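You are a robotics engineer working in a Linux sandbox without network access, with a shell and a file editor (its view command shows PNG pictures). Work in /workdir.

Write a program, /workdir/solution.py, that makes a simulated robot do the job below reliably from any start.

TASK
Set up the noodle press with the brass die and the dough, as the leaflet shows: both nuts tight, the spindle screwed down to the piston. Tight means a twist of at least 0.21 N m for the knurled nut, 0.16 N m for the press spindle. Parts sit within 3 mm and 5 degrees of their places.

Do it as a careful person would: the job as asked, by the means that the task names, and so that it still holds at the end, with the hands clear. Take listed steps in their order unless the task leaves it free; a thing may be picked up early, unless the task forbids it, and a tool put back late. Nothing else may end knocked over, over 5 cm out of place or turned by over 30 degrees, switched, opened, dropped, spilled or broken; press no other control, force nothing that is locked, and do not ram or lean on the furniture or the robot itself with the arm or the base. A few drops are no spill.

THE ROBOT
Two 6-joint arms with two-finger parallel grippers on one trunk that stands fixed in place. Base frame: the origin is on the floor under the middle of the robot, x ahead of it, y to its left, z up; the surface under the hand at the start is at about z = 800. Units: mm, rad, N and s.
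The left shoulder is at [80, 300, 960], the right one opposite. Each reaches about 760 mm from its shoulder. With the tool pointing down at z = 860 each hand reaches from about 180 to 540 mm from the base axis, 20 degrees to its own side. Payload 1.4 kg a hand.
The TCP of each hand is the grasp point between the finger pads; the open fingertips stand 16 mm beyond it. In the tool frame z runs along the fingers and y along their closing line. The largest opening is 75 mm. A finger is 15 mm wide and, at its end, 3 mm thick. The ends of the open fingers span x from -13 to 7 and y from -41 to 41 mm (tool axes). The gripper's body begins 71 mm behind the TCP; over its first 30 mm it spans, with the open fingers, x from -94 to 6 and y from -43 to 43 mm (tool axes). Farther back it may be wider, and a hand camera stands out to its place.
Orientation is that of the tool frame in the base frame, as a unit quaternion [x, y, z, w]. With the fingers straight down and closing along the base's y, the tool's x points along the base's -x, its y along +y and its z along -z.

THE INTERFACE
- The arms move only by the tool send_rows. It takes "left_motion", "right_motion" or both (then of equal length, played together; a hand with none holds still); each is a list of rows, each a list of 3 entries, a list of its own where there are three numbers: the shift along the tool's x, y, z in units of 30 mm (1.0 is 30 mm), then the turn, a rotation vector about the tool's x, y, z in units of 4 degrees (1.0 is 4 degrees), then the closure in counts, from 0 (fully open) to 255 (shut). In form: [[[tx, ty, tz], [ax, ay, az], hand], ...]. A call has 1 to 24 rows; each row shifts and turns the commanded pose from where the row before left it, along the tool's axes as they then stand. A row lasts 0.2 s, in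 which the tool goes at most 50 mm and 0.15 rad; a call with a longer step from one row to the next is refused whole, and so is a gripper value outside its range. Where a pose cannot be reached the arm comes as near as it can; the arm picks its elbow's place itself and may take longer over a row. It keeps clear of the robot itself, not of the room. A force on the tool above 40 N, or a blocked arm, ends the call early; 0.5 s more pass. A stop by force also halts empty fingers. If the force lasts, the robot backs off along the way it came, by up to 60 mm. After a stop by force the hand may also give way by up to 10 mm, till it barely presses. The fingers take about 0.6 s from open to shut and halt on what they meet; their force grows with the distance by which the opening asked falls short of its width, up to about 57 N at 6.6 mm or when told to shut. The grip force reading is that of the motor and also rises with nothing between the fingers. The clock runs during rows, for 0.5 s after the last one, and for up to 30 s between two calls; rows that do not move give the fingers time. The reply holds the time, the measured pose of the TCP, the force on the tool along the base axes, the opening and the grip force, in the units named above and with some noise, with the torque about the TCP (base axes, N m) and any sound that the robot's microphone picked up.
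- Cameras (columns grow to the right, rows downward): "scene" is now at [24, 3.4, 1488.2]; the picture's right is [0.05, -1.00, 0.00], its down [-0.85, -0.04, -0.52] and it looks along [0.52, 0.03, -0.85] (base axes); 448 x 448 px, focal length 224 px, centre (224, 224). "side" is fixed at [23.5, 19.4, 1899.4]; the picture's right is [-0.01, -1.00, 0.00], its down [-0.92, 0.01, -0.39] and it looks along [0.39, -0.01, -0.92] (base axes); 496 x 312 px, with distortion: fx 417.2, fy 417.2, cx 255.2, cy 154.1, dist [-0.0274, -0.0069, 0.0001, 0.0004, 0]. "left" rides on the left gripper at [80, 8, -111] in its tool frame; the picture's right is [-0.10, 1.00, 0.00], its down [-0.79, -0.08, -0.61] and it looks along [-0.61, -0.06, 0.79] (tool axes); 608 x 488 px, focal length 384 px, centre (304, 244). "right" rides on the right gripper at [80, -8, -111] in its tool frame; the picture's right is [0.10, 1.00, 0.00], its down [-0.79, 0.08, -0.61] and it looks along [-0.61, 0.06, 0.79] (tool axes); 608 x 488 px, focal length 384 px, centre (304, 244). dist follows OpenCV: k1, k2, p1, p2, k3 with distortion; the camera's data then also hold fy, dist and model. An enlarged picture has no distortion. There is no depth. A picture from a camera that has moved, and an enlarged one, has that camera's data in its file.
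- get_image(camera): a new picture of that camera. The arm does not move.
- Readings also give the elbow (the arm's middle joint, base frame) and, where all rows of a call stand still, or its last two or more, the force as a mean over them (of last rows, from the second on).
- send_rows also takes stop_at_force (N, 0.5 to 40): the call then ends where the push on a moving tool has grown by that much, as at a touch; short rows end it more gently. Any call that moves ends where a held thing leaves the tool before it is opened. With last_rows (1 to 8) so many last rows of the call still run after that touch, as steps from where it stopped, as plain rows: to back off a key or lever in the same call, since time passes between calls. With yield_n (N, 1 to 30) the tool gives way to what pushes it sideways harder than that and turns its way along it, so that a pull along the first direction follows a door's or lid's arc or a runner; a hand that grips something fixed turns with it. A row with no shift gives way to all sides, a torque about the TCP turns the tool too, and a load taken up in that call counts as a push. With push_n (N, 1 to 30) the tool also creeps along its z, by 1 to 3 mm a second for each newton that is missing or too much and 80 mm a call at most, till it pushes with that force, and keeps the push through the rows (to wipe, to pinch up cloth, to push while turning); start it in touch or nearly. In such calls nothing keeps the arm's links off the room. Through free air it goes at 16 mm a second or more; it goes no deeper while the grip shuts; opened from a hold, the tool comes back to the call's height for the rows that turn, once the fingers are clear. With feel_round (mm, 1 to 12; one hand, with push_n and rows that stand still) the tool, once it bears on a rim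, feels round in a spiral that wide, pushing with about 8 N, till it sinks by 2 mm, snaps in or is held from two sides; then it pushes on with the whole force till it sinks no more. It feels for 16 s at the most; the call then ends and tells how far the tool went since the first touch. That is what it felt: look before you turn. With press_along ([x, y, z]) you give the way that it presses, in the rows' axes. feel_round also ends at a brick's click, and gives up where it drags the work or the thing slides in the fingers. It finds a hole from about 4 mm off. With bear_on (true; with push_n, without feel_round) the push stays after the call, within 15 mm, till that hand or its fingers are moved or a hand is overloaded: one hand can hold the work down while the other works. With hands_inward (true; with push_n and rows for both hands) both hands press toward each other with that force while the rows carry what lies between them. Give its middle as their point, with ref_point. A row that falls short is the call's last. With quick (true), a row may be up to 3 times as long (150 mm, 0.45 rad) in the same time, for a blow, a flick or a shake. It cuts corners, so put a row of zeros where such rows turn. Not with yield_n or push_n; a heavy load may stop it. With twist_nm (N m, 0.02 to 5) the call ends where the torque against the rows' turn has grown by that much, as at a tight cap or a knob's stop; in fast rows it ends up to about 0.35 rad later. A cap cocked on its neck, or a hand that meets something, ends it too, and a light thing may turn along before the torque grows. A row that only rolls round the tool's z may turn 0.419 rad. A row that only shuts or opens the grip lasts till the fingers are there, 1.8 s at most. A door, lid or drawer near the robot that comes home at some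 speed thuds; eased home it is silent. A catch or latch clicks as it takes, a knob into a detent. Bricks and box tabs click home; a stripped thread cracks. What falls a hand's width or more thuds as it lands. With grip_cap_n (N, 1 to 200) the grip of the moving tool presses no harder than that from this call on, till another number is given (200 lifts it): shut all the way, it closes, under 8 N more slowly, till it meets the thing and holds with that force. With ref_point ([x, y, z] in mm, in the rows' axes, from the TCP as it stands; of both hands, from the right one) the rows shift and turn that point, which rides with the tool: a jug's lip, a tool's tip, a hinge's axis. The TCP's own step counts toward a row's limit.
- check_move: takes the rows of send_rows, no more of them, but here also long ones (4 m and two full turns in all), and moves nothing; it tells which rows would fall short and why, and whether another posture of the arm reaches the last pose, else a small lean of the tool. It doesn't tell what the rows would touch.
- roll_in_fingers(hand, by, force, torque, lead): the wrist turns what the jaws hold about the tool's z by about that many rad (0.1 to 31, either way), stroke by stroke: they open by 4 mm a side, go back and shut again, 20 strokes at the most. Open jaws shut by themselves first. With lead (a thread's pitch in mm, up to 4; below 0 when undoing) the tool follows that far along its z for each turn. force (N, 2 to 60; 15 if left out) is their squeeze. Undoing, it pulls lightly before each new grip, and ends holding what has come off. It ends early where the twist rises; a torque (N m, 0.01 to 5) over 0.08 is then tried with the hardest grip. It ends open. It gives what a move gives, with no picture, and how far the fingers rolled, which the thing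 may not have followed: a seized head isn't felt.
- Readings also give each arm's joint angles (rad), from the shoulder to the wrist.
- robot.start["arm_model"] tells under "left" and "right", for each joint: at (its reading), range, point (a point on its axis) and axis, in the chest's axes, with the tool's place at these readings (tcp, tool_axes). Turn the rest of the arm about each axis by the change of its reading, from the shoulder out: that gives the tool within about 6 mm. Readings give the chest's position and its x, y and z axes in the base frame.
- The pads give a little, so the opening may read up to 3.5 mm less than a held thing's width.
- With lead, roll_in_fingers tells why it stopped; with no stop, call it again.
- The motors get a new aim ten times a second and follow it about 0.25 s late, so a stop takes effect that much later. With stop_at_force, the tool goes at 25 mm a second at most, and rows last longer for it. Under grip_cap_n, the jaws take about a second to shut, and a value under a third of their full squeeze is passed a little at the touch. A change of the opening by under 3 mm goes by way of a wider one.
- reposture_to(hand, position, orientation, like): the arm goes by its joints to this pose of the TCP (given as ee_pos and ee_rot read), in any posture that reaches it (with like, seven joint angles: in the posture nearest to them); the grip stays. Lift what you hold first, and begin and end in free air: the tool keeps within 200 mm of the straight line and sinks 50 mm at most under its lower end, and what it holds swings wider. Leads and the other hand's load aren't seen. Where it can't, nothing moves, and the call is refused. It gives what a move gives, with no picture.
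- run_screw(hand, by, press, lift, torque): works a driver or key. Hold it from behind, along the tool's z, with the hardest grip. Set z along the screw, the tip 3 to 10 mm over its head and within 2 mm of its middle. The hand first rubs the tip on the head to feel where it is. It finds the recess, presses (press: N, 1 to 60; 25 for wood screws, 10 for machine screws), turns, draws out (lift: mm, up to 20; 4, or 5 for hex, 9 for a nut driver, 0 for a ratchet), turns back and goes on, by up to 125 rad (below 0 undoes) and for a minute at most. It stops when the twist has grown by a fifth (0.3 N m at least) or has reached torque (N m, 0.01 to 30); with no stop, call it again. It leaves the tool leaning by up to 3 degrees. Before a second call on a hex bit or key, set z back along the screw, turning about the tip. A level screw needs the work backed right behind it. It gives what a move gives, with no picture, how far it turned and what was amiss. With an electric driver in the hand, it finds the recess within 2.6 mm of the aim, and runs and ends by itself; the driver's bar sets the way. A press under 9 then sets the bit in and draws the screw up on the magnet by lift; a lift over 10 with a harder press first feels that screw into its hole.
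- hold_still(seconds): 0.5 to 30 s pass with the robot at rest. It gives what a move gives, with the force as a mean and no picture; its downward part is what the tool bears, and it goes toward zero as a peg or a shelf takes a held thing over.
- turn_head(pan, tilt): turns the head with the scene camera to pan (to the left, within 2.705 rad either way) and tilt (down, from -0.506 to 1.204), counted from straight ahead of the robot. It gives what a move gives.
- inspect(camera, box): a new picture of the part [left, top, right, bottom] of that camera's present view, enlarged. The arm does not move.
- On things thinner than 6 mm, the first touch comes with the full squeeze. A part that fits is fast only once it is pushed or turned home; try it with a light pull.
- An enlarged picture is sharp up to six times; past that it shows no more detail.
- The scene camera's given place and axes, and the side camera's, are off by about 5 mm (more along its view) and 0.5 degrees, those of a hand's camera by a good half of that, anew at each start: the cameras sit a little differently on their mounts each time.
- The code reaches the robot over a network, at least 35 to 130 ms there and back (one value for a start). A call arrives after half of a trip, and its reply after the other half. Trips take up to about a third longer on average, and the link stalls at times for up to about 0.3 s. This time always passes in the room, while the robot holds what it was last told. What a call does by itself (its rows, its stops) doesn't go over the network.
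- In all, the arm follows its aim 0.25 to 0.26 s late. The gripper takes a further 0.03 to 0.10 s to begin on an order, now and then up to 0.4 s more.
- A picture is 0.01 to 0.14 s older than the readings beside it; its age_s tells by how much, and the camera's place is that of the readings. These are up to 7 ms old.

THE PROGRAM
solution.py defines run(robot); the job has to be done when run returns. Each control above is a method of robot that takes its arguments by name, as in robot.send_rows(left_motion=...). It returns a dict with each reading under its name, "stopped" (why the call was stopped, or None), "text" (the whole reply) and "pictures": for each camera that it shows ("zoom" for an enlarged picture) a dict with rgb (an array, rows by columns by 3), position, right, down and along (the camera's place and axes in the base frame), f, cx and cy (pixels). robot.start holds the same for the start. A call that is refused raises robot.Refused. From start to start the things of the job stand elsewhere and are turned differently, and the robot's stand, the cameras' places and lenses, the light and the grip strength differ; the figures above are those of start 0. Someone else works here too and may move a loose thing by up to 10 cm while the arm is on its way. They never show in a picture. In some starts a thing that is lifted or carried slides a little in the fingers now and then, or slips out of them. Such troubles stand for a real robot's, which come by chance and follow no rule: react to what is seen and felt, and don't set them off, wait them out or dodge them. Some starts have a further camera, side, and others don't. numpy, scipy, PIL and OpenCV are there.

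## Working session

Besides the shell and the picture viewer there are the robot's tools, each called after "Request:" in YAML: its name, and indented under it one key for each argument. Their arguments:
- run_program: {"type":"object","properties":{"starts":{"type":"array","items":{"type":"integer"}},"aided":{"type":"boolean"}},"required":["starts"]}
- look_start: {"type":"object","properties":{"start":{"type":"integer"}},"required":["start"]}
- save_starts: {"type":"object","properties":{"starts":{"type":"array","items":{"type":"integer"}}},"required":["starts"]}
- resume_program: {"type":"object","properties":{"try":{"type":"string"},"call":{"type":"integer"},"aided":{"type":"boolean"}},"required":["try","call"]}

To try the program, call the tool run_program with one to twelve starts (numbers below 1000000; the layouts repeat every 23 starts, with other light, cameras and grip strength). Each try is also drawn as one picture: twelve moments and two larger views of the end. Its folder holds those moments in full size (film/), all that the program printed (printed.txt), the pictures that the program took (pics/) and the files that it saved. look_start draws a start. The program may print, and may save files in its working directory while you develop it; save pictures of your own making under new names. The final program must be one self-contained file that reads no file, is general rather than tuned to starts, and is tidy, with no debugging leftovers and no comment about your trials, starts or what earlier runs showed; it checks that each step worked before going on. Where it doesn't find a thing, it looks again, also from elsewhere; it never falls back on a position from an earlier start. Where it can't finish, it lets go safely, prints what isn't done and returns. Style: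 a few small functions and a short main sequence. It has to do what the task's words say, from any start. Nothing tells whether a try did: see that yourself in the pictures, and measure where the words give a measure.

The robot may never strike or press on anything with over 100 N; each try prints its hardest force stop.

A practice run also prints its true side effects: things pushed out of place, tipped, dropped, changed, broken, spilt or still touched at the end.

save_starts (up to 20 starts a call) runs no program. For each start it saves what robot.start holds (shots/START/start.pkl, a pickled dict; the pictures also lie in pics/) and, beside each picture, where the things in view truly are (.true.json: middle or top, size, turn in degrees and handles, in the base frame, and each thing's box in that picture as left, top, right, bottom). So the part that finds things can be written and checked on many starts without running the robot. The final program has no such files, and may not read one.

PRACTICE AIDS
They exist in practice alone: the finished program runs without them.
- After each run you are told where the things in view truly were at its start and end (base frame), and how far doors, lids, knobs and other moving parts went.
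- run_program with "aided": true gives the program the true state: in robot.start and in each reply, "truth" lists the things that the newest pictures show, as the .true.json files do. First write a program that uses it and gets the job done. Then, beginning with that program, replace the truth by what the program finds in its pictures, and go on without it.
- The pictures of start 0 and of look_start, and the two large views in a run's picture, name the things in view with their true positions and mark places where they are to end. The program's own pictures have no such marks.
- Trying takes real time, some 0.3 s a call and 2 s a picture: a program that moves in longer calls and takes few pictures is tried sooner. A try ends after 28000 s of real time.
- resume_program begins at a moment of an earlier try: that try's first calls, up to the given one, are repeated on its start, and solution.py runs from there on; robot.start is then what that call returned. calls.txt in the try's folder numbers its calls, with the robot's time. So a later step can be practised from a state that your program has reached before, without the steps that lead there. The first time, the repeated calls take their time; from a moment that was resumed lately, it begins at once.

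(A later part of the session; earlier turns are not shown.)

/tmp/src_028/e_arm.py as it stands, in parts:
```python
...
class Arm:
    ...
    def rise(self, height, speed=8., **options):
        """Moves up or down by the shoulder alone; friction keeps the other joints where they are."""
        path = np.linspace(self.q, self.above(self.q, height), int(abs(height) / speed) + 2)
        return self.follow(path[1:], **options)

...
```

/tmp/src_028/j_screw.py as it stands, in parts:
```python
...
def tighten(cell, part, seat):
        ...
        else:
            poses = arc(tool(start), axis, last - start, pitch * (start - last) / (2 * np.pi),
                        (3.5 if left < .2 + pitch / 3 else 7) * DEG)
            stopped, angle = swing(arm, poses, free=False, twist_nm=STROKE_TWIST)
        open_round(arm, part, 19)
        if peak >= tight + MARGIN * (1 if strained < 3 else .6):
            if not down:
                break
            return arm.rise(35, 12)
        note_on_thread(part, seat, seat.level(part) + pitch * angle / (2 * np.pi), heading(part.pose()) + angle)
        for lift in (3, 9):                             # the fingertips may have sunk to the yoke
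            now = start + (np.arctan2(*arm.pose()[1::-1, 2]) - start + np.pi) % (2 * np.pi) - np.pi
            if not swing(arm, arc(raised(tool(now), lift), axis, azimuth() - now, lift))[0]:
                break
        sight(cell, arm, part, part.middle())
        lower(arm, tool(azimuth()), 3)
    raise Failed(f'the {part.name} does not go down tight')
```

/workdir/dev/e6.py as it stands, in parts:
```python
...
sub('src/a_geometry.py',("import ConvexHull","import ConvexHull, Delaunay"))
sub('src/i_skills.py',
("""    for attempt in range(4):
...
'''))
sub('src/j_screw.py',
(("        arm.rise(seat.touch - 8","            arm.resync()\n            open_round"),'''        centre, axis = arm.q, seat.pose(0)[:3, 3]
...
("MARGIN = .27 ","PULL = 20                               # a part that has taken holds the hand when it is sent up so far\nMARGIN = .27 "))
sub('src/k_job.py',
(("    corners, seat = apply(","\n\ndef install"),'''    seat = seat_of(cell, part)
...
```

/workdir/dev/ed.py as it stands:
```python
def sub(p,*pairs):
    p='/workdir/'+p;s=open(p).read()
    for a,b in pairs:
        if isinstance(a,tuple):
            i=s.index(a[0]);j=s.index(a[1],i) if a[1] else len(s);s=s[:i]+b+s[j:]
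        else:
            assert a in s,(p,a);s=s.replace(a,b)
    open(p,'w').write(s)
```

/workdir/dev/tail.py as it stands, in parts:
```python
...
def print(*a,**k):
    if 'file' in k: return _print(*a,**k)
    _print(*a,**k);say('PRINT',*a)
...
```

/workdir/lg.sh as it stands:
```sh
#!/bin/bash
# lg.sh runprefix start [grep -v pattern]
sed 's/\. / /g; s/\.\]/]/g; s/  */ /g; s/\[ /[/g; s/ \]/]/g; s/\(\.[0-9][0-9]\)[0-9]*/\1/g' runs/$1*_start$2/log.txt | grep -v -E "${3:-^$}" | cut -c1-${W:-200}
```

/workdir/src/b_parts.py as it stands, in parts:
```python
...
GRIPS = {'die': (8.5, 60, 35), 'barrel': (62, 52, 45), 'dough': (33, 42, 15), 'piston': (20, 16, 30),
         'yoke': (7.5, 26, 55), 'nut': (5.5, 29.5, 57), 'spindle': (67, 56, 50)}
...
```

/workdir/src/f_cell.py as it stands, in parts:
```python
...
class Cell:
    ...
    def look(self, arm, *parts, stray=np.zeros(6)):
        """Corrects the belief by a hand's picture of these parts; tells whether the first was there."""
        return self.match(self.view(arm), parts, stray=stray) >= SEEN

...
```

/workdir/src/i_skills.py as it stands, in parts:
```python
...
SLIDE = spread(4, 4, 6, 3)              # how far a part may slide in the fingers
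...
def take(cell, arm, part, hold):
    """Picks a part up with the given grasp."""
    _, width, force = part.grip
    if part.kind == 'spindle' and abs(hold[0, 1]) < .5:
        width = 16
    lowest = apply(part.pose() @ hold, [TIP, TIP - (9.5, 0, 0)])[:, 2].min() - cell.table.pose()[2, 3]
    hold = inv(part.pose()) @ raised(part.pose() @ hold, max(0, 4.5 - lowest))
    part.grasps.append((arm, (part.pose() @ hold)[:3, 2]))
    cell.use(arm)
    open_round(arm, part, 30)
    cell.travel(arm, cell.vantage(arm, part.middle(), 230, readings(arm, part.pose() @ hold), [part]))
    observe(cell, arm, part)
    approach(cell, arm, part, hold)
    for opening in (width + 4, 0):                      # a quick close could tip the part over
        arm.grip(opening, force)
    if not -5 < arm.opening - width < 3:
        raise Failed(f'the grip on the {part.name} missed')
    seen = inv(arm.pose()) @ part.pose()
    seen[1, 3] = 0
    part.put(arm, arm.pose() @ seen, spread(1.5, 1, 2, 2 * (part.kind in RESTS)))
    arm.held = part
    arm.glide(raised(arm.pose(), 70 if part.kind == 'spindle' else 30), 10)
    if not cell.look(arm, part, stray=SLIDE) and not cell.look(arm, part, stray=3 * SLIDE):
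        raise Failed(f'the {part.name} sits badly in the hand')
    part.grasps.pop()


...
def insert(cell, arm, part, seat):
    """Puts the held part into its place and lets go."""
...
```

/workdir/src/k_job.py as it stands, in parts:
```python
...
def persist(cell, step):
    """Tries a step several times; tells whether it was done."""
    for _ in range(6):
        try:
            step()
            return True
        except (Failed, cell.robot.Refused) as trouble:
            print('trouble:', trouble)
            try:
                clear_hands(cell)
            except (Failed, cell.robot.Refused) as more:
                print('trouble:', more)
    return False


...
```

Request:
resume_program:
  try: "024_start80"
  call: 582
  aided: true

```text
start 80: the program ran to its end; ended at 2410 s after 467 calls; force stops 0; side effects: none; picture: runs/030_start80/film.png
truly, at the start (base frame, mm): press stand middle [464.0, -74.0, 895.0], turned 114.0 degrees; round noodle die middle [225.0, 18.0, 810.0], turned 152.0 degrees; press barrel middle [506.0, 157.0, 842.0], turned 28.0 degrees; rice dough roll middle [285.0, 299.0, 824.0], turned 51.0 degrees; press piston middle [328.0, -50.0, 817.0], turned 8.0 degrees; press yoke middle [310.0, -342.0, 809.0], turned 39.0 degrees; knurled nut middle [369.0, 91.0, 808.0], turned -5.0 degrees; knurled nut middle [311.0, -171.0, 808.0], turned -157.0 degrees; press spindle middle [556.0, -274.0, 854.0], turned -66.0 degrees; dough board middle [410.0, 210.0, 804.0], turned -86.0 degrees; spindle block middle [556.0, -274.0, 822.0], turned -81.0 degrees; flat noodle die middle [300.0, 105.0, 810.0], turned -90.0 degrees; tea towel middle [650.0, 468.0, 803.0]; steel bowl middle [540.0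, -645.0, 830.0], turned 90.0 degrees; leaflet middle [683.0, 2.0, 933.0], turned -93.0 degrees
truly, at the end (base frame, mm): press stand middle [464.0, -73.0, 895.0], turned 114.0 degrees; round noodle die middle [464.0, -74.0, 889.0], turned 97.0 degrees; press barrel middle [464.0, -74.0, 931.0], turned 11.0 degrees; press piston middle [464.0, -73.0, 954.0], turned 2.0 degrees; press yoke middle [464.0, -73.0, 984.0], turned 114.0 degrees; knurled nut middle [436.0, -11.0, 992.0], turned -72.0 degrees; knurled nut middle [515.0, -75.0, 825.0], turned -47.0 degrees; press spindle middle [627.0, -379.0, 842.0], turned -28.0 degrees; dough board middle [410.0, 210.0, 804.0], turned -86.0 degrees; flat noodle die middle [300.0, 105.0, 810.0], turned -90.0 degrees; spindle block middle [550.0, -269.0, 822.0], turned -78.0 degrees
truly, parts that move: shiny gas stove cartridge lid turns from 0 (shut) to 105 (open) degrees: -0 at the start, -0 to -0 on the way, -0 at the end
trouble: the spindle sits badly in the hand
trouble: something is in the way of the right hand
trouble: the grip on the spindle missed
trouble: the grip on the spindle missed
trouble: no hand can take the spindle
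trouble: no hand can take the spindle
trouble: the spindle cannot be found
trouble: no hand can take the spindle
```

```bash
cd /workdir; W=150 ./lg.sh 030 80 | grep -v -E "line_up|lower" | cut -c1-150
```

```text
 1159 #596 SURVEY 3s unknown []
 1159 #596 PLAN spindle 0.79 right 41 
 1159 #597 fit 0 l f383 stand+ q 0.48 own 0.64 z 0.9 [0.2 0.1 0.2] [0.1 0.1 0.2]
 1166 #598 grip 75 -> 75.0 0.1 F [0.9 0.1 0.9]
 1170 #601 fit 1 r f383 spindle q 0.46 own 0.46 z 1.3 [0.5 -2.1 -1.1]
 1175 #604 fit 2 r f383 spindle q 0.37 own 0.37 z 1.9 [-1.7 -1.4 -0.4] [1.9 1.4 -0.2]
 1179 #606 fit 3 r f383 spindle q 0.71 own 0.71 z 2.1W [1.5 -2.4 4.6] [1.9 1.6 1.5 1.1]
 1183 #609 fit 4 r f383 spindle q 0.81 own 0.81 z 0.7 [-0.9 -0.3 0.3] [1.5 1.4 1.2 0.5]
 1185 #610 grip 60 -> 60.0 0.1 F [-2.1 -0.4 0.2]
 1187 #611 grip 0 -> 55.9 51.3 F [-3.2 0.3 0.9]
 1189 #613 fit 5 r f383 spindle q 0.77 own 0.77 z 1.1 [-3.3 0.3 0.8] [2.5 1.8 1.6 1.8 1.9 1.9 1.6 1.8]
 1189 #613 GOT spindle 41
 1195 #616 grip 75 -> 74.9 0.1 F [-0.4 0.6 -0.3]
 1195 #616 DROPPED spindle [546.6 -370.39 917.48]
 1198 #618 grip 75 -> 74.9 0.1 F [0.5 0.7 -0.4]
 1204 #622 TRUTH ('indle', [579.0, -347.0], -61.0, 88, 798.0)
 1204 #631 SURVEY 24s spindle 27 [536 -290] spindle 63 [541 -367] unknown []
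 1204 #631 PLAN spindle 
 1204 #632 fit 6 l f383 stand+ q 0.47 own 0.61 z 0.6 [-0 -0 0] [0 -0 0]
 1238 #633 grip 43 -> 42.5 0.0 F [1.1 0 -0.4]
 1242 #636 fit 7 r f383 spindle q 0.46 own 0.46 z 2.1W [-6.6 -4.5 -2] [-0.4 -0.1 0.1 0.2 0.5 0.6 0.2 0.5]
 1248 #640 fit 8 r f383 spindle q 0.65 own 0.65 z 2.0 [0.4 -1.1 -1.1] [-0.5 -0.5 -0.6 -1.4 -0.9 -1.6 -1.8]
 1251 #642 fit 9 r f383 spindle q 0.48 own 0.48 z 1.0 [-0.7 -0.8 -1] [0.6 0.5 0.2]
 1253 #643 grip 17 -> 16.6 0.1 F [-1.1 0.2 0.7]
 1254 #644 grip 0 -> 10.3 38.2 F [-1.4 -0.1 1.7]
 1258 #647 fit 10 r f383 spindle q 0.00 own 0.00 z -1.0 [0 0 0]
 1258 #648 fit 11 r f383 spindle q 0.00 own 0.00 z -1.0 [0 0 0]
 1258 #648 PRINT trouble: the spindle sits badly in the hand
 1260 #649 ASIDE spindle
 1272 #653 fit 12 r f383 spindle q 0.00 own 0.00 z -1.0 [0 0 0]
 1275 #655 rise -12.1 did -6.5 [-1.2 -1.4 5.5]
 1276 #656 grip 75 -> 74.2 0.0 F [-0.4 -4 7.1]
 1285 #669 SURVEY 22s spindle 25 [314 -25] spindle 58 [279 -26] unknown []
 1285 #669 PLAN spindle 0.38 right 125 0.33 right 60 [300 -176 807]
 1285 #670 fit 13 l f383 stand+ q 0.47 own 0.60 z 0.7 [0.1 -0 0] [0.1 -0 0]
 1318 #671 grip 75 -> 74.5 0.0 F [-0.9 -0.3 0.3]
 1324 #674 fit 14 r f383 spindle q 0.61 own 0.61 z 2.8 [2.4 3.7 1.9] [-0.2 -0.5 -0.9 -0.9 -1 -1]
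 1328 #677 fit 15 r f383 spindle q 0.64 own 0.64 z 1.1 [-0.1 1 0.6] [-0.2 -0.4 0.2 0.1 -0.8 0.8]
 1331 #679 fit 16 r f383 spindle q 0.61 own 0.61 z 0.6 [0.9 -0.2 -0.5] [-1.1 -0.8]
 1333 #680 grip 60 -> 59.3 0.0 F [-0.6 -1.6 0]
 1334 #681 grip 0 -> 55.2 52.1 F [-0.6 -1 2]
 1337 #683 fit 17 r f383 spindle q 0.54 own 0.54 z 0.3 [0.5 0.2 -0] [0.4 -0.1 -1.8 -0.4 -0.5 -0.2 -0.4 0.4]
 1346 #687 fit 18 r f383 spindle q 0.65 own 0.65 z 1.2 [-0.1 0 0.1] [0.1 0.2 0.1 0 -0.2]
 1350 #689 rise -13.8 did -9.2 [-2.5 -1.6 3.9]
 1351 #690 grip 75 -> 74.5 0.1 F [-3.3 -2.2 4.3]
 1353 #691 PLAN spindle 0.33 right 60 
 1364 #692 grip 75 -> 74.9 0.2 F [-0.2 0.8 -0.7]
 1368 #695 fit 19 r f383 spindle q 0.37 own 0.37 z 0.5 [-1.9 -0 0] [1.5 1 3.1 0.5 0.1 0.2]
 1375 #698 fit 20 r f383 spindle q 0.45 own 0.45 z 1.5 [0.9 -2.3 -0.7] [1.6 1.4 1.1 0.9 0.8 0.6 0.4]
 1380 #701 fit 21 r f383 spindle q 0.45 own 0.45 z 1.1 [-0.2 -0.6 -0.2] [1.8 1.5 1.2 1.1 0.9 0.8 0.6 0.4]
 1384 #704 fit 22 r f383 spindle q 0.58 own 0.58 z 0.8 [-0.8 0.4 -0.2] [0.4 0.4 0.4 0.2 0.1 0.1 0.1 0]
 1386 #705 grip 60 -> 60.0 0.0 F [-0.7 -1.2 1]
 1388 #706 grip 0 -> 55.4 52.2 F [-0.6 -0.7 1.3]
 1390 #708 fit 23 r f383 spindle q 0.50 own 0.50 z 0.6 [-2.3 -0.2 0.1] [2.1 2.1 2.1 2 1.6 1.6 1.8 1.8]
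 1390 #708 GOT spindle 62
 1400 #711 grip 75 -> 74.9 0.0 F [-1 -0.2 -1]
 1400 #711 DROPPED spindle [545.58 -353.9 974.44]
 1402 #713 grip 75 -> 74.9 0.0 F [-1.6 0.2 -1.3]
 1410 #717 TRUTH ('indle', [611.0, -360.0], -100.0, 88, 798.0)
 1410 #726 SURVEY 23s spindle 18 [579 -337] spindle 59 [568 -353] unknown []
 1410 #726 PLAN spindle 0.40 right 125 0.32 right 60 [300 -176 807]
 1410 #727 fit 24 l f383 stand+ q 0.47 own 0.60 z 0.6 [0 -0 0] [0 -0 0]
 1443 #728 grip 75 -> 74.9 0.0 F [0.4 0.1 -0.4]
 1449 #731 fit 25 r f383 spindle q 0.64 own 0.64 z 1.4 [-0.7 -2.1 -1.1] [-0.8 -0.8 -0.8 -1.1 -1.5 -1.8 -1.8 -1.6]
 1453 #734 fit 26 r f383 spindle q 0.63 own 0.63 z 0.9 [-0.6 -0.9 -0.7] [0.2 0.1 -0.4 -0.4 -0.1 0.8]
 1455 #736 fit 27 r f383 spindle q 0.63 own 0.63 z 0.4 [0.5 0.1 -0.1] [-0.1 0 -0.4 -0.4 -1 -0.1]
 1460 #739 fit 28 r f383 spindle q 0.75 own 0.75 z 1.5 [-0.3 1.3 0] [-0.4 0 1.1 -0.2 0.1 0.4]
 1461 #740 grip 60 -> 59.8 0.0 F [2.2 -0.4 -0.1]
 1463 #741 grip 0 -> 55.1 51.7 F [1.8 -0.1 -0.7]
 1466 #743 fit 29 r f383 spindle q 0.88 own 0.88 z 0.3 [0.7 0.2 -0.1] [-1 -0.8 -0.5 -0.5 -0.1 -0.1 -0.4 -0.4]
 1476 #747 fit 30 r f383 spindle q 0.46 own 0.46 z 1.3 [0.1 0 0] [-0.2 -0.1 -0.1 -0.5]
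 1481 #749 rise -14.4 did -10.0 [-1.9 -2.2 4.5]
 1482 #750 grip 75 -> 74.5 0.0 F [-3.5 -1.6 4.7]
 1484 #751 PLAN spindle 0.33 right 60 
 1494 #752 grip 75 -> 75.0 0.0 F [0 -0.7 -1.8]
 1497 #755 fit 31 r f383 spindle q 0.51 own 0.51 z 2.1W [-2.9 -1.3 3.5] [1.5 2.6]
 1504 #758 fit 32 r f383 spindle q 0.36 own 0.36 z 3.4 [1.7 -8.6 -4.5] [0.2 0.1 0.1 0.1 0.1 0.1 0]
 1508 #760 fit 33 r f383 spindle q 0.57 own 0.57 z 0.6 [0.1 -0.5 0.4] [0.2 0.2 0.2 0.2 0.2 0.2 0.1 0]
 1516 #766 PRINT trouble: something is in the way of the right hand
 1517 #767 grip 75 -> 74.9 0.0 F [-0.2 0.8 4]
 1526 #780 SURVEY 2s unknown []
 1526 #780 PLAN spindle 0.17 left 55 0.19 right 60 [300 -176 807]
 1526 #781 fit 34 r f383 stand+ q 0.49 own 0.67 z 1.7 [1.6 -0.8 -0.4] [1.6 -0.8 -0.3]
 1542 #782 grip 75 -> 74.8 0.0 F [-0.2 0.3 0.2]
 1548 #785 fit 35 l f383 spindle q 0.47 own 0.47 z 1.6W [2 4.7 2.6]
 1552 #788 fit 36 l f383 spindle q 0.52 own 0.52 z 1.5 [-1.9 0.6 0.4]
 1555 #790 fit 37 l f383 spindle q 0.67 own 0.67 z 0.6 [-0.7 -0.5 0.5]
 1558 #792 fit 38 l f383 spindle q 0.50 own 0.50 z 0.3 [-0.2 -0.5 0.2]
 1559 #793 grip 60 -> 59.8 0.1 F [-1.1 2.6 0.5]
 1561 #794 grip 0 -> 54.8 52.0 F [-1.5 1.6 0]
 1564 #796 fit 39 l f383 spindle q 0.63 own 0.63 z 0.6 [-0.8 -0.3 0]
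 1568 #799 fit 40 l f383 spindle q 0.67 own 0.67 z 0.3 [-0.1 -0.3 0]
 1572 #801 rise -13.2 did -8.9 [-1.2 2.7 2.2]
 1573 #802 grip 75 -> 74.8 0.1 F [-1.3 1.3 1.1]
 1575 #803 PLAN spindle 0.19 right 60 
 1590 #806 fit 41 l f383 stand+ q 0.50 own 0.66 z 1.4 [0.3 -1.6 -1.7] [0.3 -1.6 -1.5]
 1592 #807 grip 75 -> 74.9 0.0 F [0.1 0.7 0.2]
 1597 #811 fit 42 r f383 spindle q 0.39 own 0.39 z 1.7 [-1 -4 -3.3] [0.4 0.5 0.4 0.4 0.4]
 1604 #814 fit 43 r f383 spindle q 0.53 own 0.53 z 2.1W [-0.1 9 -3.7] [0 0 0 0 -0.1 -0.1 -1]
 1611 #818 fit 44 r f383 spindle q 0.68 own 0.68 z 1.5 [0.5 -0.1 -1.1] [0.9 0.8 0.8 0.8 0.6 -0.2 0.9]
 1614 #820 fit 45 r f383 spindle q 0.69 own 0.69 z 0.5 [-0.2 0.2 -0.4] [0.5 0.4 0.4 0.4 0.2 -0.6 0.8]
 1616 #822 fit 46 r f383 spindle q 0.66 own 0.66 z 0.5 [-0.2 -0.1 -0.3] [-0.2 0.8 0.8 0.8 0.6 0.5 -0.4 0.8]
 1618 #823 grip 60 -> 60.2 0.0 F [-1.1 -1.3 1.2]
 1620 #824 grip 0 -> 55.4 51.7 F [-1 -1.5 1.7]
 1622 #826 fit 47 r f383 spindle q 0.62 own 0.62 z 0.4 [-2 0.2 0.6] [2 2 1.9 1.6 1.5 1.2 1.2]
 1622 #826 GOT spindle 69
 1634 #830 SOUND thud None
 1634 #830 grip 75 -> 75.2 0.0 F [-0.4 -0.4 0.5]
 1634 #830 DROPPED spindle [484.57 -332.6 1029.09]
 1636 #832 grip 75 -> 75.2 0.1 F [0.2 0.8 0.4]
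 1645 #836 TRUTH ('indle', [531.0, -369.0], -134.0, 88, 798.0)
 1645 #845 SURVEY 19s spindle 25 [494 -339] spindle 65 [488 -331] unknown []
 1645 #845 PLAN spindle 0.31 right 125 0.27 right 68 [304 -260 807]
 1645 #846 fit 48 l f383 stand+ q 0.48 own 0.65 z 1.4 [-0.5 -0 0.1] [-0.5 -0.1 0.1]
 1673 #847 grip 75 -> 75.2 0.2 F [-0.1 -0.3 -1.1]
 1679 #850 fit 49 r f383 spindle q 0.50 own 0.50 z 4.3 [-2.1 5 3.6] [-0.1 0 -0.5 -0.4]
 1684 #853 fit 50 r f383 spindle q 0.70 own 0.70 z 2.3 [-0.9 1.7 3.2] [0.1 0.1 -0.2 -0.9 0.1 0.2]
 1686 #855 fit 51 r f383 spindle q 0.68 own 0.68 z 1.0 [0 -0.4 0.6] [0 0 -0.1 -0.4 0.2 0.4]
 1690 #858 fit 52 r f383 spindle q 0.59 own 0.59 z 1.9 [1.5 -1.1 0.7] [-0.9 -1.6 -1]
 1692 #859 grip 60 -> 59.7 0.0 F [-2.1 0.3 1.4]
 1694 #860 grip 0 -> 55.0 52.0 F [-1.1 0.5 2.1]
 1696 #862 fit 53 r f383 spindle q 0.68 own 0.68 z 0.5 [0.3 0.3 0.4] [-0.8 0.2]
 1702 #865 fit 54 r f383 spindle q 0.50 own 0.50 z 0.4 [-0.4 -0.3 0.2] [1.1 1.1 0.8 -1.1 0.2 0.1 0]
 1706 #867 rise -11.7 did -6.3 [-4.4 -1 5.9]
 1707 #868 grip 75 -> 75.0 0.2 F [0.3 -0.7 -0.1]
 1709 #869 PLAN spindle 0.29 right 68 
 1718 #870 grip 75 -> 75.0 0.0 F [0.1 0 -0.6]
 1721 #873 fit 55 r f383 spindle q 0.64 own 0.64 z 1.4 [0.5 3.3 3.3] [0 0 -0.1 -0.2 0.1 -0.1 0 0.2]
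 1726 #876 fit 56 r f383 spindle q 0.69 own 0.69 z 1.1W [-1.2 -0.1 -3.5] [0 -0.5 -0.4 -0.1 -0.1]
 1730 #878 fit 57 r f383 spindle q 0.63 own 0.63 z 0.4 [-0.9 0.1 -0.9] [0.9 0.2 0.5 0.8 0.9 0.6]
 1732 #880 fit 58 r f383 spindle q 0.64 own 0.64 z 0.7 [0.3 -0.4 0.2] [0 0.1 0.1 -0.8 0 0.2 0.1]
 1734 #881 grip 60 -> 59.8 0.1 F [-1.6 0.2 1.2]
 1736 #882 grip 0 -> 55.1 51.8 F [-3.6 -0.3 0.9]
 1738 #884 fit 59 r f383 spindle q 0.66 own 0.66 z 0.8 [-0.3 0.5 0.3] [1 1.5 1.4 1.2 1.5 1.5]
 1738 #884 GOT spindle 72
 1745 #887 grip 75 -> 75.0 0.1 F [0.2 0.3 0]
 1745 #887 DROPPED spindle [525.35 -339.89 918.29]
 1748 #889 grip 75 -> 75.0 0.2 F [-0.4 0.1 0.1]
 1756 #893 TRUTH ('indle', [558.0, -392.0], -38.0, 180, 800.0)
 1756 #902 SURVEY 36s spindle 17 [497 -347] spindle 29 [499 -444] unknown ['spindle']
 1756 #902 LOOK AROUND spindle
 1756 #903 fit 60 r f383 stand+ q 0.49 own 0.67 z 1.6 [1.4 -0.9 -0.7] [1.3 -1 -0.5]
 1845 #912 fit 61 l f383 stand+ q 0.46 own 0.64 z 1.6 [0.9 -1.6 -1.7] [0.8 -1.6 -1.5]
 1875 #918 fit 62 r f383 spindle q 0.31 own 0.31 z 0.6 [1.1 -1.2 -0]
 1875 #918 PLAN spindle 0.75 right 55 0.31 right 60 [340 -104 807]
 1901 #919 grip 75 -> 75.0 0.1 F [-0.6 -0.2 -0.1]
 1905 #922 fit 63 r f383 spindle q 0.24 own 0.24 z 1.4 [1.1 -0.6 -0.8]
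 1910 #925 fit 64 r f383 spindle q 0.22 own 0.22 z 4.7 [4.5 1.5 -1.6]
 1914 #927 fit 65 r f383 spindle q 0.26 own 0.26 z 2.4W [1 1.2 9.3]
 1920 #930 fit 66 r f383 spindle q 0.24 own 0.24 z 1.2 [0.3 1 0.8]
 1923 #932 fit 67 r f383 spindle q 0.42 own 0.42 z 2.1W [0.8 2 10]
 1929 #936 fit 68 r f383 spindle q 0.29 own 0.29 z 1.8 [0.9 1.6 -1.1]
 1931 #937 grip 60 -> 59.9 0.1 F [-0.9 1.1 1.5]
 1933 #938 grip 0 -> 0.0 40.3 F [-1.5 0.5 2]
 1933 #938 PRINT trouble: the grip on the spindle missed
 1934 #939 grip 30.0 -> 29.5 0.1 F [-6.2 1.7 9]
 1942 #952 SURVEY 30s spindle 20 [535 -325] spindle 34 [666 -412] unknown []
 1942 #952 PLAN spindle 0.75 right 55 0.31 right 60 [340 -104 807]
 1942 #953 fit 69 l f383 stand+ q 0.45 own 0.63 z 2.9 [-0.9 0.2 0.3] [-0.9 0.2 0.3]
 1977 #954 grip 75 -> 74.5 0.1 F [-0.3 -0.3 0]
 1982 #957 fit 70 r f383 spindle q 0.29 own 0.29 z 2.0W [7 -0.5 0.6]
 1987 #960 fit 71 r f383 spindle q 0.28 own 0.28 z 0.8 [0.6 1.7 -1.9]
 1992 #963 fit 72 r f383 spindle q 0.27 own 0.27 z 0.4 [0.1 0.4 -0.9]
 1996 #965 fit 73 r f383 spindle q 0.27 own 0.27 z 1.7 [1.2 -0.2 -0.5]
 1999 #966 grip 60 -> 59.9 0.2 F [-3.4 0.2 0.5]
 2000 #967 grip 0 -> 15.3 51.8 F [-2.3 0.5 0.9]
 2000 #967 PRINT trouble: the grip on the spindle missed
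 2001 #968 grip 45.3 -> 45.4 0.0 F [-2.2 0.5 0.7]
 2010 #980 SURVEY 38s spindle 15 [556 -334] spindle 31 [587 -445] unknown []
 2010 #980 PLAN spindle 
 2010 #980 PRINT trouble: no hand can take the spindle
 2010 #989 SURVEY 36s spindle 20 [554 -337] spindle 26 [676 -320] unknown ['spindle']
 2010 #989 LOOK AROUND spindle
 2010 #990 fit 74 r f383 stand+ q 0.49 own 0.69 z 1.5 [1.8 -0.3 0] [1.7 -0.4 0.1]
 2113 #996 fit 75 l f383 spindle q 0.37 own 0.37 z 1.1 [-1 -2.6 -0.9]
 2113 #996 PLAN spindle 
 2113 #996 PRINT trouble: no hand can take the spindle
 2144 #997 grip 75 -> 74.8 0.0 F [-0.7 0.5 -0.8]
 2150 #1009 SURVEY 38s spindle 20 [554 -337] spindle 25 [676 -320] unknown ['spindle']
 2150 #1009 LOOK AROUND spindle
 2150 #1010 fit 76 r f383 stand+ q 0.48 own 0.68 z 0.6 [-0.1 -0.1 -0.1] [-0 -0.1 -0]
 2254 #1019 fit 77 l f383 stand+ q 0.47 own 0.64 z 1.2 [-0.8 -1 -0.9] [-0.7 -1.1 -0.8]
 2280 #1025 PRINT trouble: the spindle cannot be found
 2296 #1026 grip 75 -> 74.8 0.1 F [-0.5 0.1 -1]
 2301 #1038 SURVEY 38s spindle 21 [554 -337] spindle 27 [676 -320] unknown ['spindle']
 2301 #1038 LOOK AROUND spindle
 2301 #1039 fit 78 r f383 stand+ q 0.49 own 0.68 z 1.6 [1.4 -0.7 -0.6] [1.4 -0.7 -0.4]
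 2373 #1045 fit 79 l f383 spindle q 0.43 own 0.43 z 0.6 [-2.2 -0.1 0.1]
 2373 #1045 PLAN spindle 
 2373 #1045 PRINT trouble: no hand can take the spindle
 2404 #1046 grip 75 -> 74.8 0.0 F [-0.9 -0.4 -0.7]
 2410 #1049 GAVE UP
```

```bash
cd /workdir; cat > /tmp/e.py <<'E'
import sys;sys.path.insert(0,'dev')
from ed import sub
sub('src/i_skills.py',
("    if not cell.look(arm, part, stray=SLIDE) and not cell.look(arm, part, stray=3 * SLIDE):\n",
 "    if part.grip == GRIPS[part.kind] and not any(cell.look(arm, part, stray=k * SLIDE) for k in (1, 3)):\n"))
sub('src/k_job.py',("for _ in range(6):","for _ in range(8):"))
E
python3 /tmp/e.py; (echo "NAME='piston';SEED=2"; sed 's/n=6/n=4/' dev/m15.py) > /tmp/m.py; python3 build.py /tmp/m.py runs/024_start72/ck_piston_156.pkl
```

```text
(no output)
```

Request:
resume_program:
  try: "024_start72"
  call: 156
  aided: true

```text
start 72: the program ran to its end; ended at 646 s after 253 calls; force stops 0; side effects: none; picture: runs/031_start72/film.png
truly, at the start (base frame, mm): press stand middle [412.0, -61.0, 895.0], turned -85.0 degrees; round noodle die middle [285.0, 38.0, 810.0], turned -71.0 degrees; press barrel middle [544.0, 72.0, 842.0], turned -7.0 degrees; rice dough roll middle [255.0, 353.0, 824.0], turned 157.0 degrees; press piston middle [459.0, 123.0, 817.0], turned -76.0 degrees; press yoke middle [331.0, -407.0, 809.0], turned -99.0 degrees; knurled nut middle [235.0, -103.0, 808.0], turned 135.0 degrees; knurled nut middle [548.0, -59.0, 808.0], turned 63.0 degrees; press spindle middle [480.0, -289.0, 854.0], turned -57.0 degrees; dough board middle [410.0, 260.0, 804.0], turned -86.0 degrees; spindle block middle [480.0, -289.0, 822.0], turned -72.0 degrees; flat noodle die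 middle [300.0, 155.0, 810.0], turned -90.0 degrees; steel bowl middle [540.0, -595.0, 830.0], turned 90.0 degrees; tea towel middle [650.0, 518.0, 803.0]; leaflet middle [716.0, 103.0, 933.0], turned -82.0 degrees
truly, at the end (base frame, mm): press stand middle [412.0, -61.0, 895.0], turned -85.0 degrees; round noodle die middle [411.0, -61.0, 889.0], turned -86.0 degrees; press barrel middle [411.0, -61.0, 931.0], turned -22.0 degrees; rice dough roll middle [410.0, -60.0, 913.0], turned -177.0 degrees; press piston middle [412.0, -62.0, 954.0], turned -136.0 degrees; press yoke middle [331.0, -407.0, 809.0], turned -99.0 degrees; knurled nut middle [235.0, -103.0, 808.0], turned 135.0 degrees; knurled nut middle [548.0, -59.0, 808.0], turned 63.0 degrees; press spindle middle [480.0, -289.0, 854.0], turned -57.0 degrees; flat noodle die middle [300.0, 155.0, 810.0], turned -90.0 degrees; dough board middle [410.0, 260.0, 804.0], turned -86.0 degrees; spindle block middle [480.0, -289.0, 822.0], turned -72.0 degrees
```

```bash
cd /workdir; W=150 ./lg.sh 031 72 | grep -v -E "line_up|lower" | cut -c1-130
```

```text
 279 #172 SURVEY 4s unknown []
 279 #172 PLAN piston 0.97 left 28 
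 286 #175 fit 0 r f383 stand+ q 0.71 own 0.72 z 1.4 [-0.2 1.2 1.4] [-0.2 1.3 1.2]
 288 #176 grip 46 -> 46.0 0.0 F [0.6 -0.4 -0.5]
 293 #179 fit 1 l f383 piston q 0.41 own 0.41 z 0.5 [0 -0.8 -0.4]
 298 #182 fit 2 l f383 piston q 0.36 own 0.36 z 0.2 [0.1 -0.3 -0.1]
 302 #185 fit 3 l f383 piston q 0.39 own 0.39 z 0.3 [-0.3 -0 0.1]
 306 #187 fit 4 l f383 piston q 0.33 own 0.33 z 1.3 [-0.7 -0.9 -0.2]
 308 #188 grip 20 -> 20.9 0.1 F [-1.6 1.4 0.7]
 310 #189 grip 0 -> 14.5 27.9 F [-1.8 0.1 2]
 312 #191 fit 5 l f383 piston q 0.52 own 0.52 z 0.7W [-0.4 -0.7 2.9]
 312 #191 GOT piston 28
 317 #194 grip 75 -> 74.6 0.1 F [-0.2 1 0.1]
 317 #194 DROPPED piston [436.07 97.28 921.03]
 320 #196 grip 75 -> 74.6 0.1 F [0.1 0.1 0.1]
 329 #202 TRUTH ('iston', [420.0, 106.0], -73.0, 0, 800.0)
 329 #211 SURVEY 4s piston 76 [419 104] unknown []
 329 #211 PLAN piston 0.98 right 20 
 329 #212 fit 6 l f383 stand+ q 0.35 own 0.43 z 0.9 [-0.7 -0.6 0] [-0.6 -0.6 0]
 341 #215 fit 7 r f383 stand+ q 0.65 own 0.69 z 4.1 [5 0.5 3.2] [3.6 0.3 2.9]
 343 #216 grip 46 -> 46.2 0.0 F [0.7 0.5 -0.5]
 347 #219 fit 8 r f383 piston q 0.68 own 0.68 z 2.6 [5.1 -1.3 -1.1]
 352 #222 fit 9 r f383 piston q 0.51 own 0.51 z 0.7 [1 -0 -0.1]
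 355 #224 fit 10 r f383 piston q 0.51 own 0.51 z 0.6 [-0.6 -0 0.1]
 360 #228 fit 11 r f383 piston q 0.56 own 0.56 z 2.1 [2 -0.8 -0]
 362 #229 grip 20 -> 20.1 0.0 F [-2.9 -2.6 0.6]
 363 #230 grip 0 -> 14.9 26.6 F [-1.2 -1.3 2.5]
 365 #232 fit 12 r f383 piston q 0.62 own 0.62 z 0.2 [-0 0.2 0.2]
 365 #232 GOT piston 20
 381 #236 grip 75 -> 75.0 0.0 F [1.3 0.3 0.3]
 381 #236 DROPPED piston [365.99 109.27 946.22]
 383 #238 grip 75 -> 75.0 0.1 F [-0.3 0.2 1]
 393 #244 TRUTH ('iston', [378.0, 107.0], -16.0, 0, 800.0)
 393 #253 SURVEY 4s piston 73 [377 105] unknown []
 393 #253 PLAN piston 0.98 right 20 
 393 #254 fit 13 l f383 stand+ q 0.40 own 0.50 z 1.6 [-0.5 -0.2 0.3] [-0.4 -0.2 0.3]
 401 #255 grip 46 -> 45.5 0.0 F [0.1 0.9 -0.4]
 407 #258 fit 14 r f383 piston q 0.59 own 0.59 z 2.1 [3.7 1.8 0.3]
 410 #261 fit 15 r f383 piston q 0.52 own 0.52 z 0.4 [0.3 0.4 0.2]
 413 #263 fit 16 r f383 piston q 0.52 own 0.52 z 0.3 [0.3 -0 0]
 416 #266 fit 17 r f383 piston q 0.54 own 0.54 z 1.1 [0.8 -0.8 -0.1]
 419 #267 grip 20 -> 21.5 0.0 F [-2.2 -3 -0.1]
 420 #268 grip 0 -> 14.6 27.2 F [-1.7 -3.3 0.4]
 422 #270 fit 18 r f383 piston q 0.58 own 0.58 z 0.3 [0 -0.1 0.1]
 422 #270 GOT piston 20
 437 #274 SOUND thud None
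 437 #274 grip 75 -> 74.7 0.1 F [-1.4 -1 -0.5]
 437 #274 DROPPED piston [454.7 -0.36 1020.08]
 440 #276 grip 75 -> 74.7 0.1 F [-1.3 -1 -0.4]
 447 #280 TRUTH ('iston', [531.0, -4.0], 105.0, 125, 781.0)
 450 #292 SURVEY 7s piston 15 [546 -12] piston 65 [544 -14] unknown []
 450 #292 PLAN piston 
 450 #293 fit 19 r f383 stand+ q 0.69 own 0.68 z 1.9 [-1.4 -1.1 -1.8] [-1.4 -1.1 -1.7]
 470 #294 grip 74 -> 74.6 0.0 F [0.4 0.3 0.8]
 474 #297 fit 20 l f383 piston q 0.41 own 0.41 z 1.1W [-1.6 0.5 4.2]
 480 #300 fit 21 l f383 piston q 0.28 own 0.28 z 0.8 [1.6 0.3 -1.4]
 485 #303 fit 22 l f383 piston q 0.31 own 0.31 z 0.8W [0.1 0.9 2.3]
 488 #304 grip 48 -> 49.7 0.1 F [1.3 -1.4 -0.2]
 489 #305 grip 0 -> 42.6 26.5 F [2.1 -0.7 -0.7]
 491 #306 ASIDE piston
 502 #310 fit 23 l f383 piston q 0.39 own 0.39 z 0.9 [-0.9 -0.7 0.1]
 506 #312 rise -15.5 did -15.8 [-1.1 0.8 1.3]
 507 #313 grip 69 -> 70.0 0.0 F [-2.3 1.9 0.7]
 518 #328 SURVEY 6s piston 71 [508 195] unknown []
 518 #328 PLAN piston 0.97 left 28 
 528 #331 fit 24 r f383 stand+ q 0.69 own 0.68 z 0.6 [0.5 0.3 0.4] [0.4 0.3 0.3]
 530 #332 grip 46 -> 45.6 0.1 F [-0.1 0.6 0.3]
 535 #335 fit 25 l f383 piston q 0.45 own 0.45 z 0.7 [-0.7 -0.8 -0.5]
 539 #338 fit 26 l f383 piston q 0.38 own 0.38 z 0.5 [0.2 -0.6 -0]
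 542 #340 fit 27 l f383 piston q 0.42 own 0.42 z 1.3 [-0.5 -1 -0.2]
 544 #341 grip 20 -> 19.5 0.1 F [-1.6 0.7 0.8]
 546 #342 grip 0 -> 14.8 27.2 F [-0.8 0.4 2.8]
 548 #344 fit 28 l f383 piston q 0.48 own 0.48 z 0.6 [-0.2 0.2 0.7]
 548 #344 GOT piston 27
 553 #347 grip 75 -> 74.9 0.1 F [1 -0.1 0.5]
 553 #347 DROPPED piston [471.73 79.52 918.51]
 555 #349 grip 75 -> 74.9 0.0 F [1.2 -0.5 -0.3]
 562 #353 TRUTH ('iston', [464.0, 88.0], -121.0, 0, 800.0)
 562 #362 SURVEY 5s piston 74 [463 85] unknown []
 562 #362 PLAN piston 0.97 left 28 
 562 #363 fit 29 r f383 stand+ q 0.69 own 0.68 z 0.7 [-0 -0.1 -0.1] [-0 -0.1 -0.1]
 570 #364 grip 46 -> 46.0 0.1 F [0.7 0.3 -0.3]
 574 #367 fit 30 l f383 piston q 0.43 own 0.43 z 0.4 [-0.6 -0.2 -0]
 579 #370 fit 31 l f383 piston q 0.40 own 0.40 z 0.8 [0.7 -0.6 -0.3]
 582 #372 fit 32 l f383 piston q 0.42 own 0.42 z 0.7 [-0.2 -0.6 -0.1]
 585 #373 grip 20 -> 19.9 0.1 F [-2.6 1.6 0.8]
 586 #374 grip 0 -> 14.6 27.3 F [-2.3 0.9 1.7]
 588 #376 fit 33 l f383 piston q 0.53 own 0.53 z 0.5 [-0.5 -0.2 0.3]
 588 #376 GOT piston 28
 594 #379 fit 34 l f383 piston+ q 0.46 own 0.43 z 2.2 [0.2 0 0.3] [-0.7 0.7 1]
 594 #380 fit 35 r f1372 piston+ q 0.65 own 0.44 z 0.9W [-0.4 -2.2 -0.8] [-0 -0 0]
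 600 #383 fit 36 l f383 piston+ q 0.46 own 0.47 z 4.0 [0.1 1 -0.1] [1.4 0.1 -0.1]
 600 #384 fit 37 r f1631 piston+ q 0.72 own 0.50 z 0.7W [0.7 -0.6 0] [0 0.1 0]
 619 #394 fit 38 l f383 piston+ q 0.50 own 0.48 z 1.3W [0.1 1.2 -0.1] [0.4 -0.1 -0]
 619 #395 fit 39 r f1609 piston+ q 0.70 own 0.47 z 2.1 [0.1 -0.6 -0] [-0.1 -0.1 0.1]
 624 #397 fit 40 l f383 piston+ q 0.46 own 0.40 z 2.2 [0 0.1 -0.1] [-0.3 -0.1 -0.3]
 624 #398 fit 41 r f1609 piston+ q 0.73 own 0.53 z 0.6W [0.1 -0.6 -0.2] [-0.1 0 -0]
 624 #398 HOVER [-0.5 -0.4 188.2] tilt 2.1
 631 #399 rise -24.2 did -22.5 [-2.4 1.9 0.8]
 631 #400 fit 42 l f383 piston+ q 0.37 own 0.43 z 1.9 [0 0.5 -0.3] [-0.1 -0.8 -0.4]
 631 #401 fit 43 r f1642 piston+ q 0.59 own 0.56 z 1.3 [-0 -0.4 -0.1] [0 -0 0]
 634 #402 rise -12.4 did -10.8 [-2.1 1.8 -0.7]
 636 #403 grip 28 -> 27.5 0.1 F [-2.4 1.2 -0.5]
 642 #407 fit 44 s f1054 piston+ q 0.54 own 0.45 z 1.3 [0.5 0.4 0] [0 0 -0.1]
 642 #408 fit 45 l f2309 piston+ q 0.62 own 0.57 z 1.2W [1.8 0.7 -0.3] [1.1 -0 -0.6]
 642 #409 fit 46 r f1522 piston+ q 0.51 own 0.58 z 1.4 [0.4 0.3 -0.2] [0.1 0.1 -0.2]
 642 #409 PLACE piston True [0.2 0 136.8] tilt 1.7
 642 #409 IN PLACE True
```

```bash
cd /workdir; cat > /tmp/e.py <<'E'
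import sys;sys.path.insert(0,'dev')
from ed import sub
sub('src/j_screw.py',
("""            return arm.rise(35, 12)
        note_on""","""            print(f'the {part.name} is tight: the twist read {peak:.2f} N m')
            return arm.rise(35, 12)
        note_on"""))
E
python3 /tmp/e.py; cat dev/m8.py; python3 build.py dev/m8.py; python3 dev/sim.py 11 10; grep -E "PRINT|Trace|Error|DONE" /tmp/simrun/log.txt; cp -r src /tmp/src_032
```

```text
def dev(robot): _run(robot)
the nut is tight: the twist read 1.00 N m
the second nut is tight: the twist read 1.00 N m
the spindle is tight: the twist read 1.00 N m
0.  -0.6]

   42 #58 DONE die [ 0.  0. 79.] tilt 0.0
   70 #104 DONE barrel [ 0.  0. 88.] tilt 0.0
   92 #142 DONE dough [ 0.  0. 88.] tilt 0.0
  119 #187 DONE piston [  0.   0. 136.] tilt 0.0
  148 #231 DONE yoke [  0.    0.  174.3] tilt 0.0
  191 #293 PRINT the nut is tight: the twist read 1.00 N m
  193 #294 DONE nut [ -0.    0.  178.6] tilt 0.0
  242 #358 PRINT the second nut is tight: the twist read 1.00 N m
  244 #359 DONE second nut [  0.    0.  178.9] tilt 0.0
  373 #501 PRINT the spindle is tight: the twist read 1.00 N m
  374 #502 DONE spindle [  0.    0.  168.3] tilt 0.0
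```

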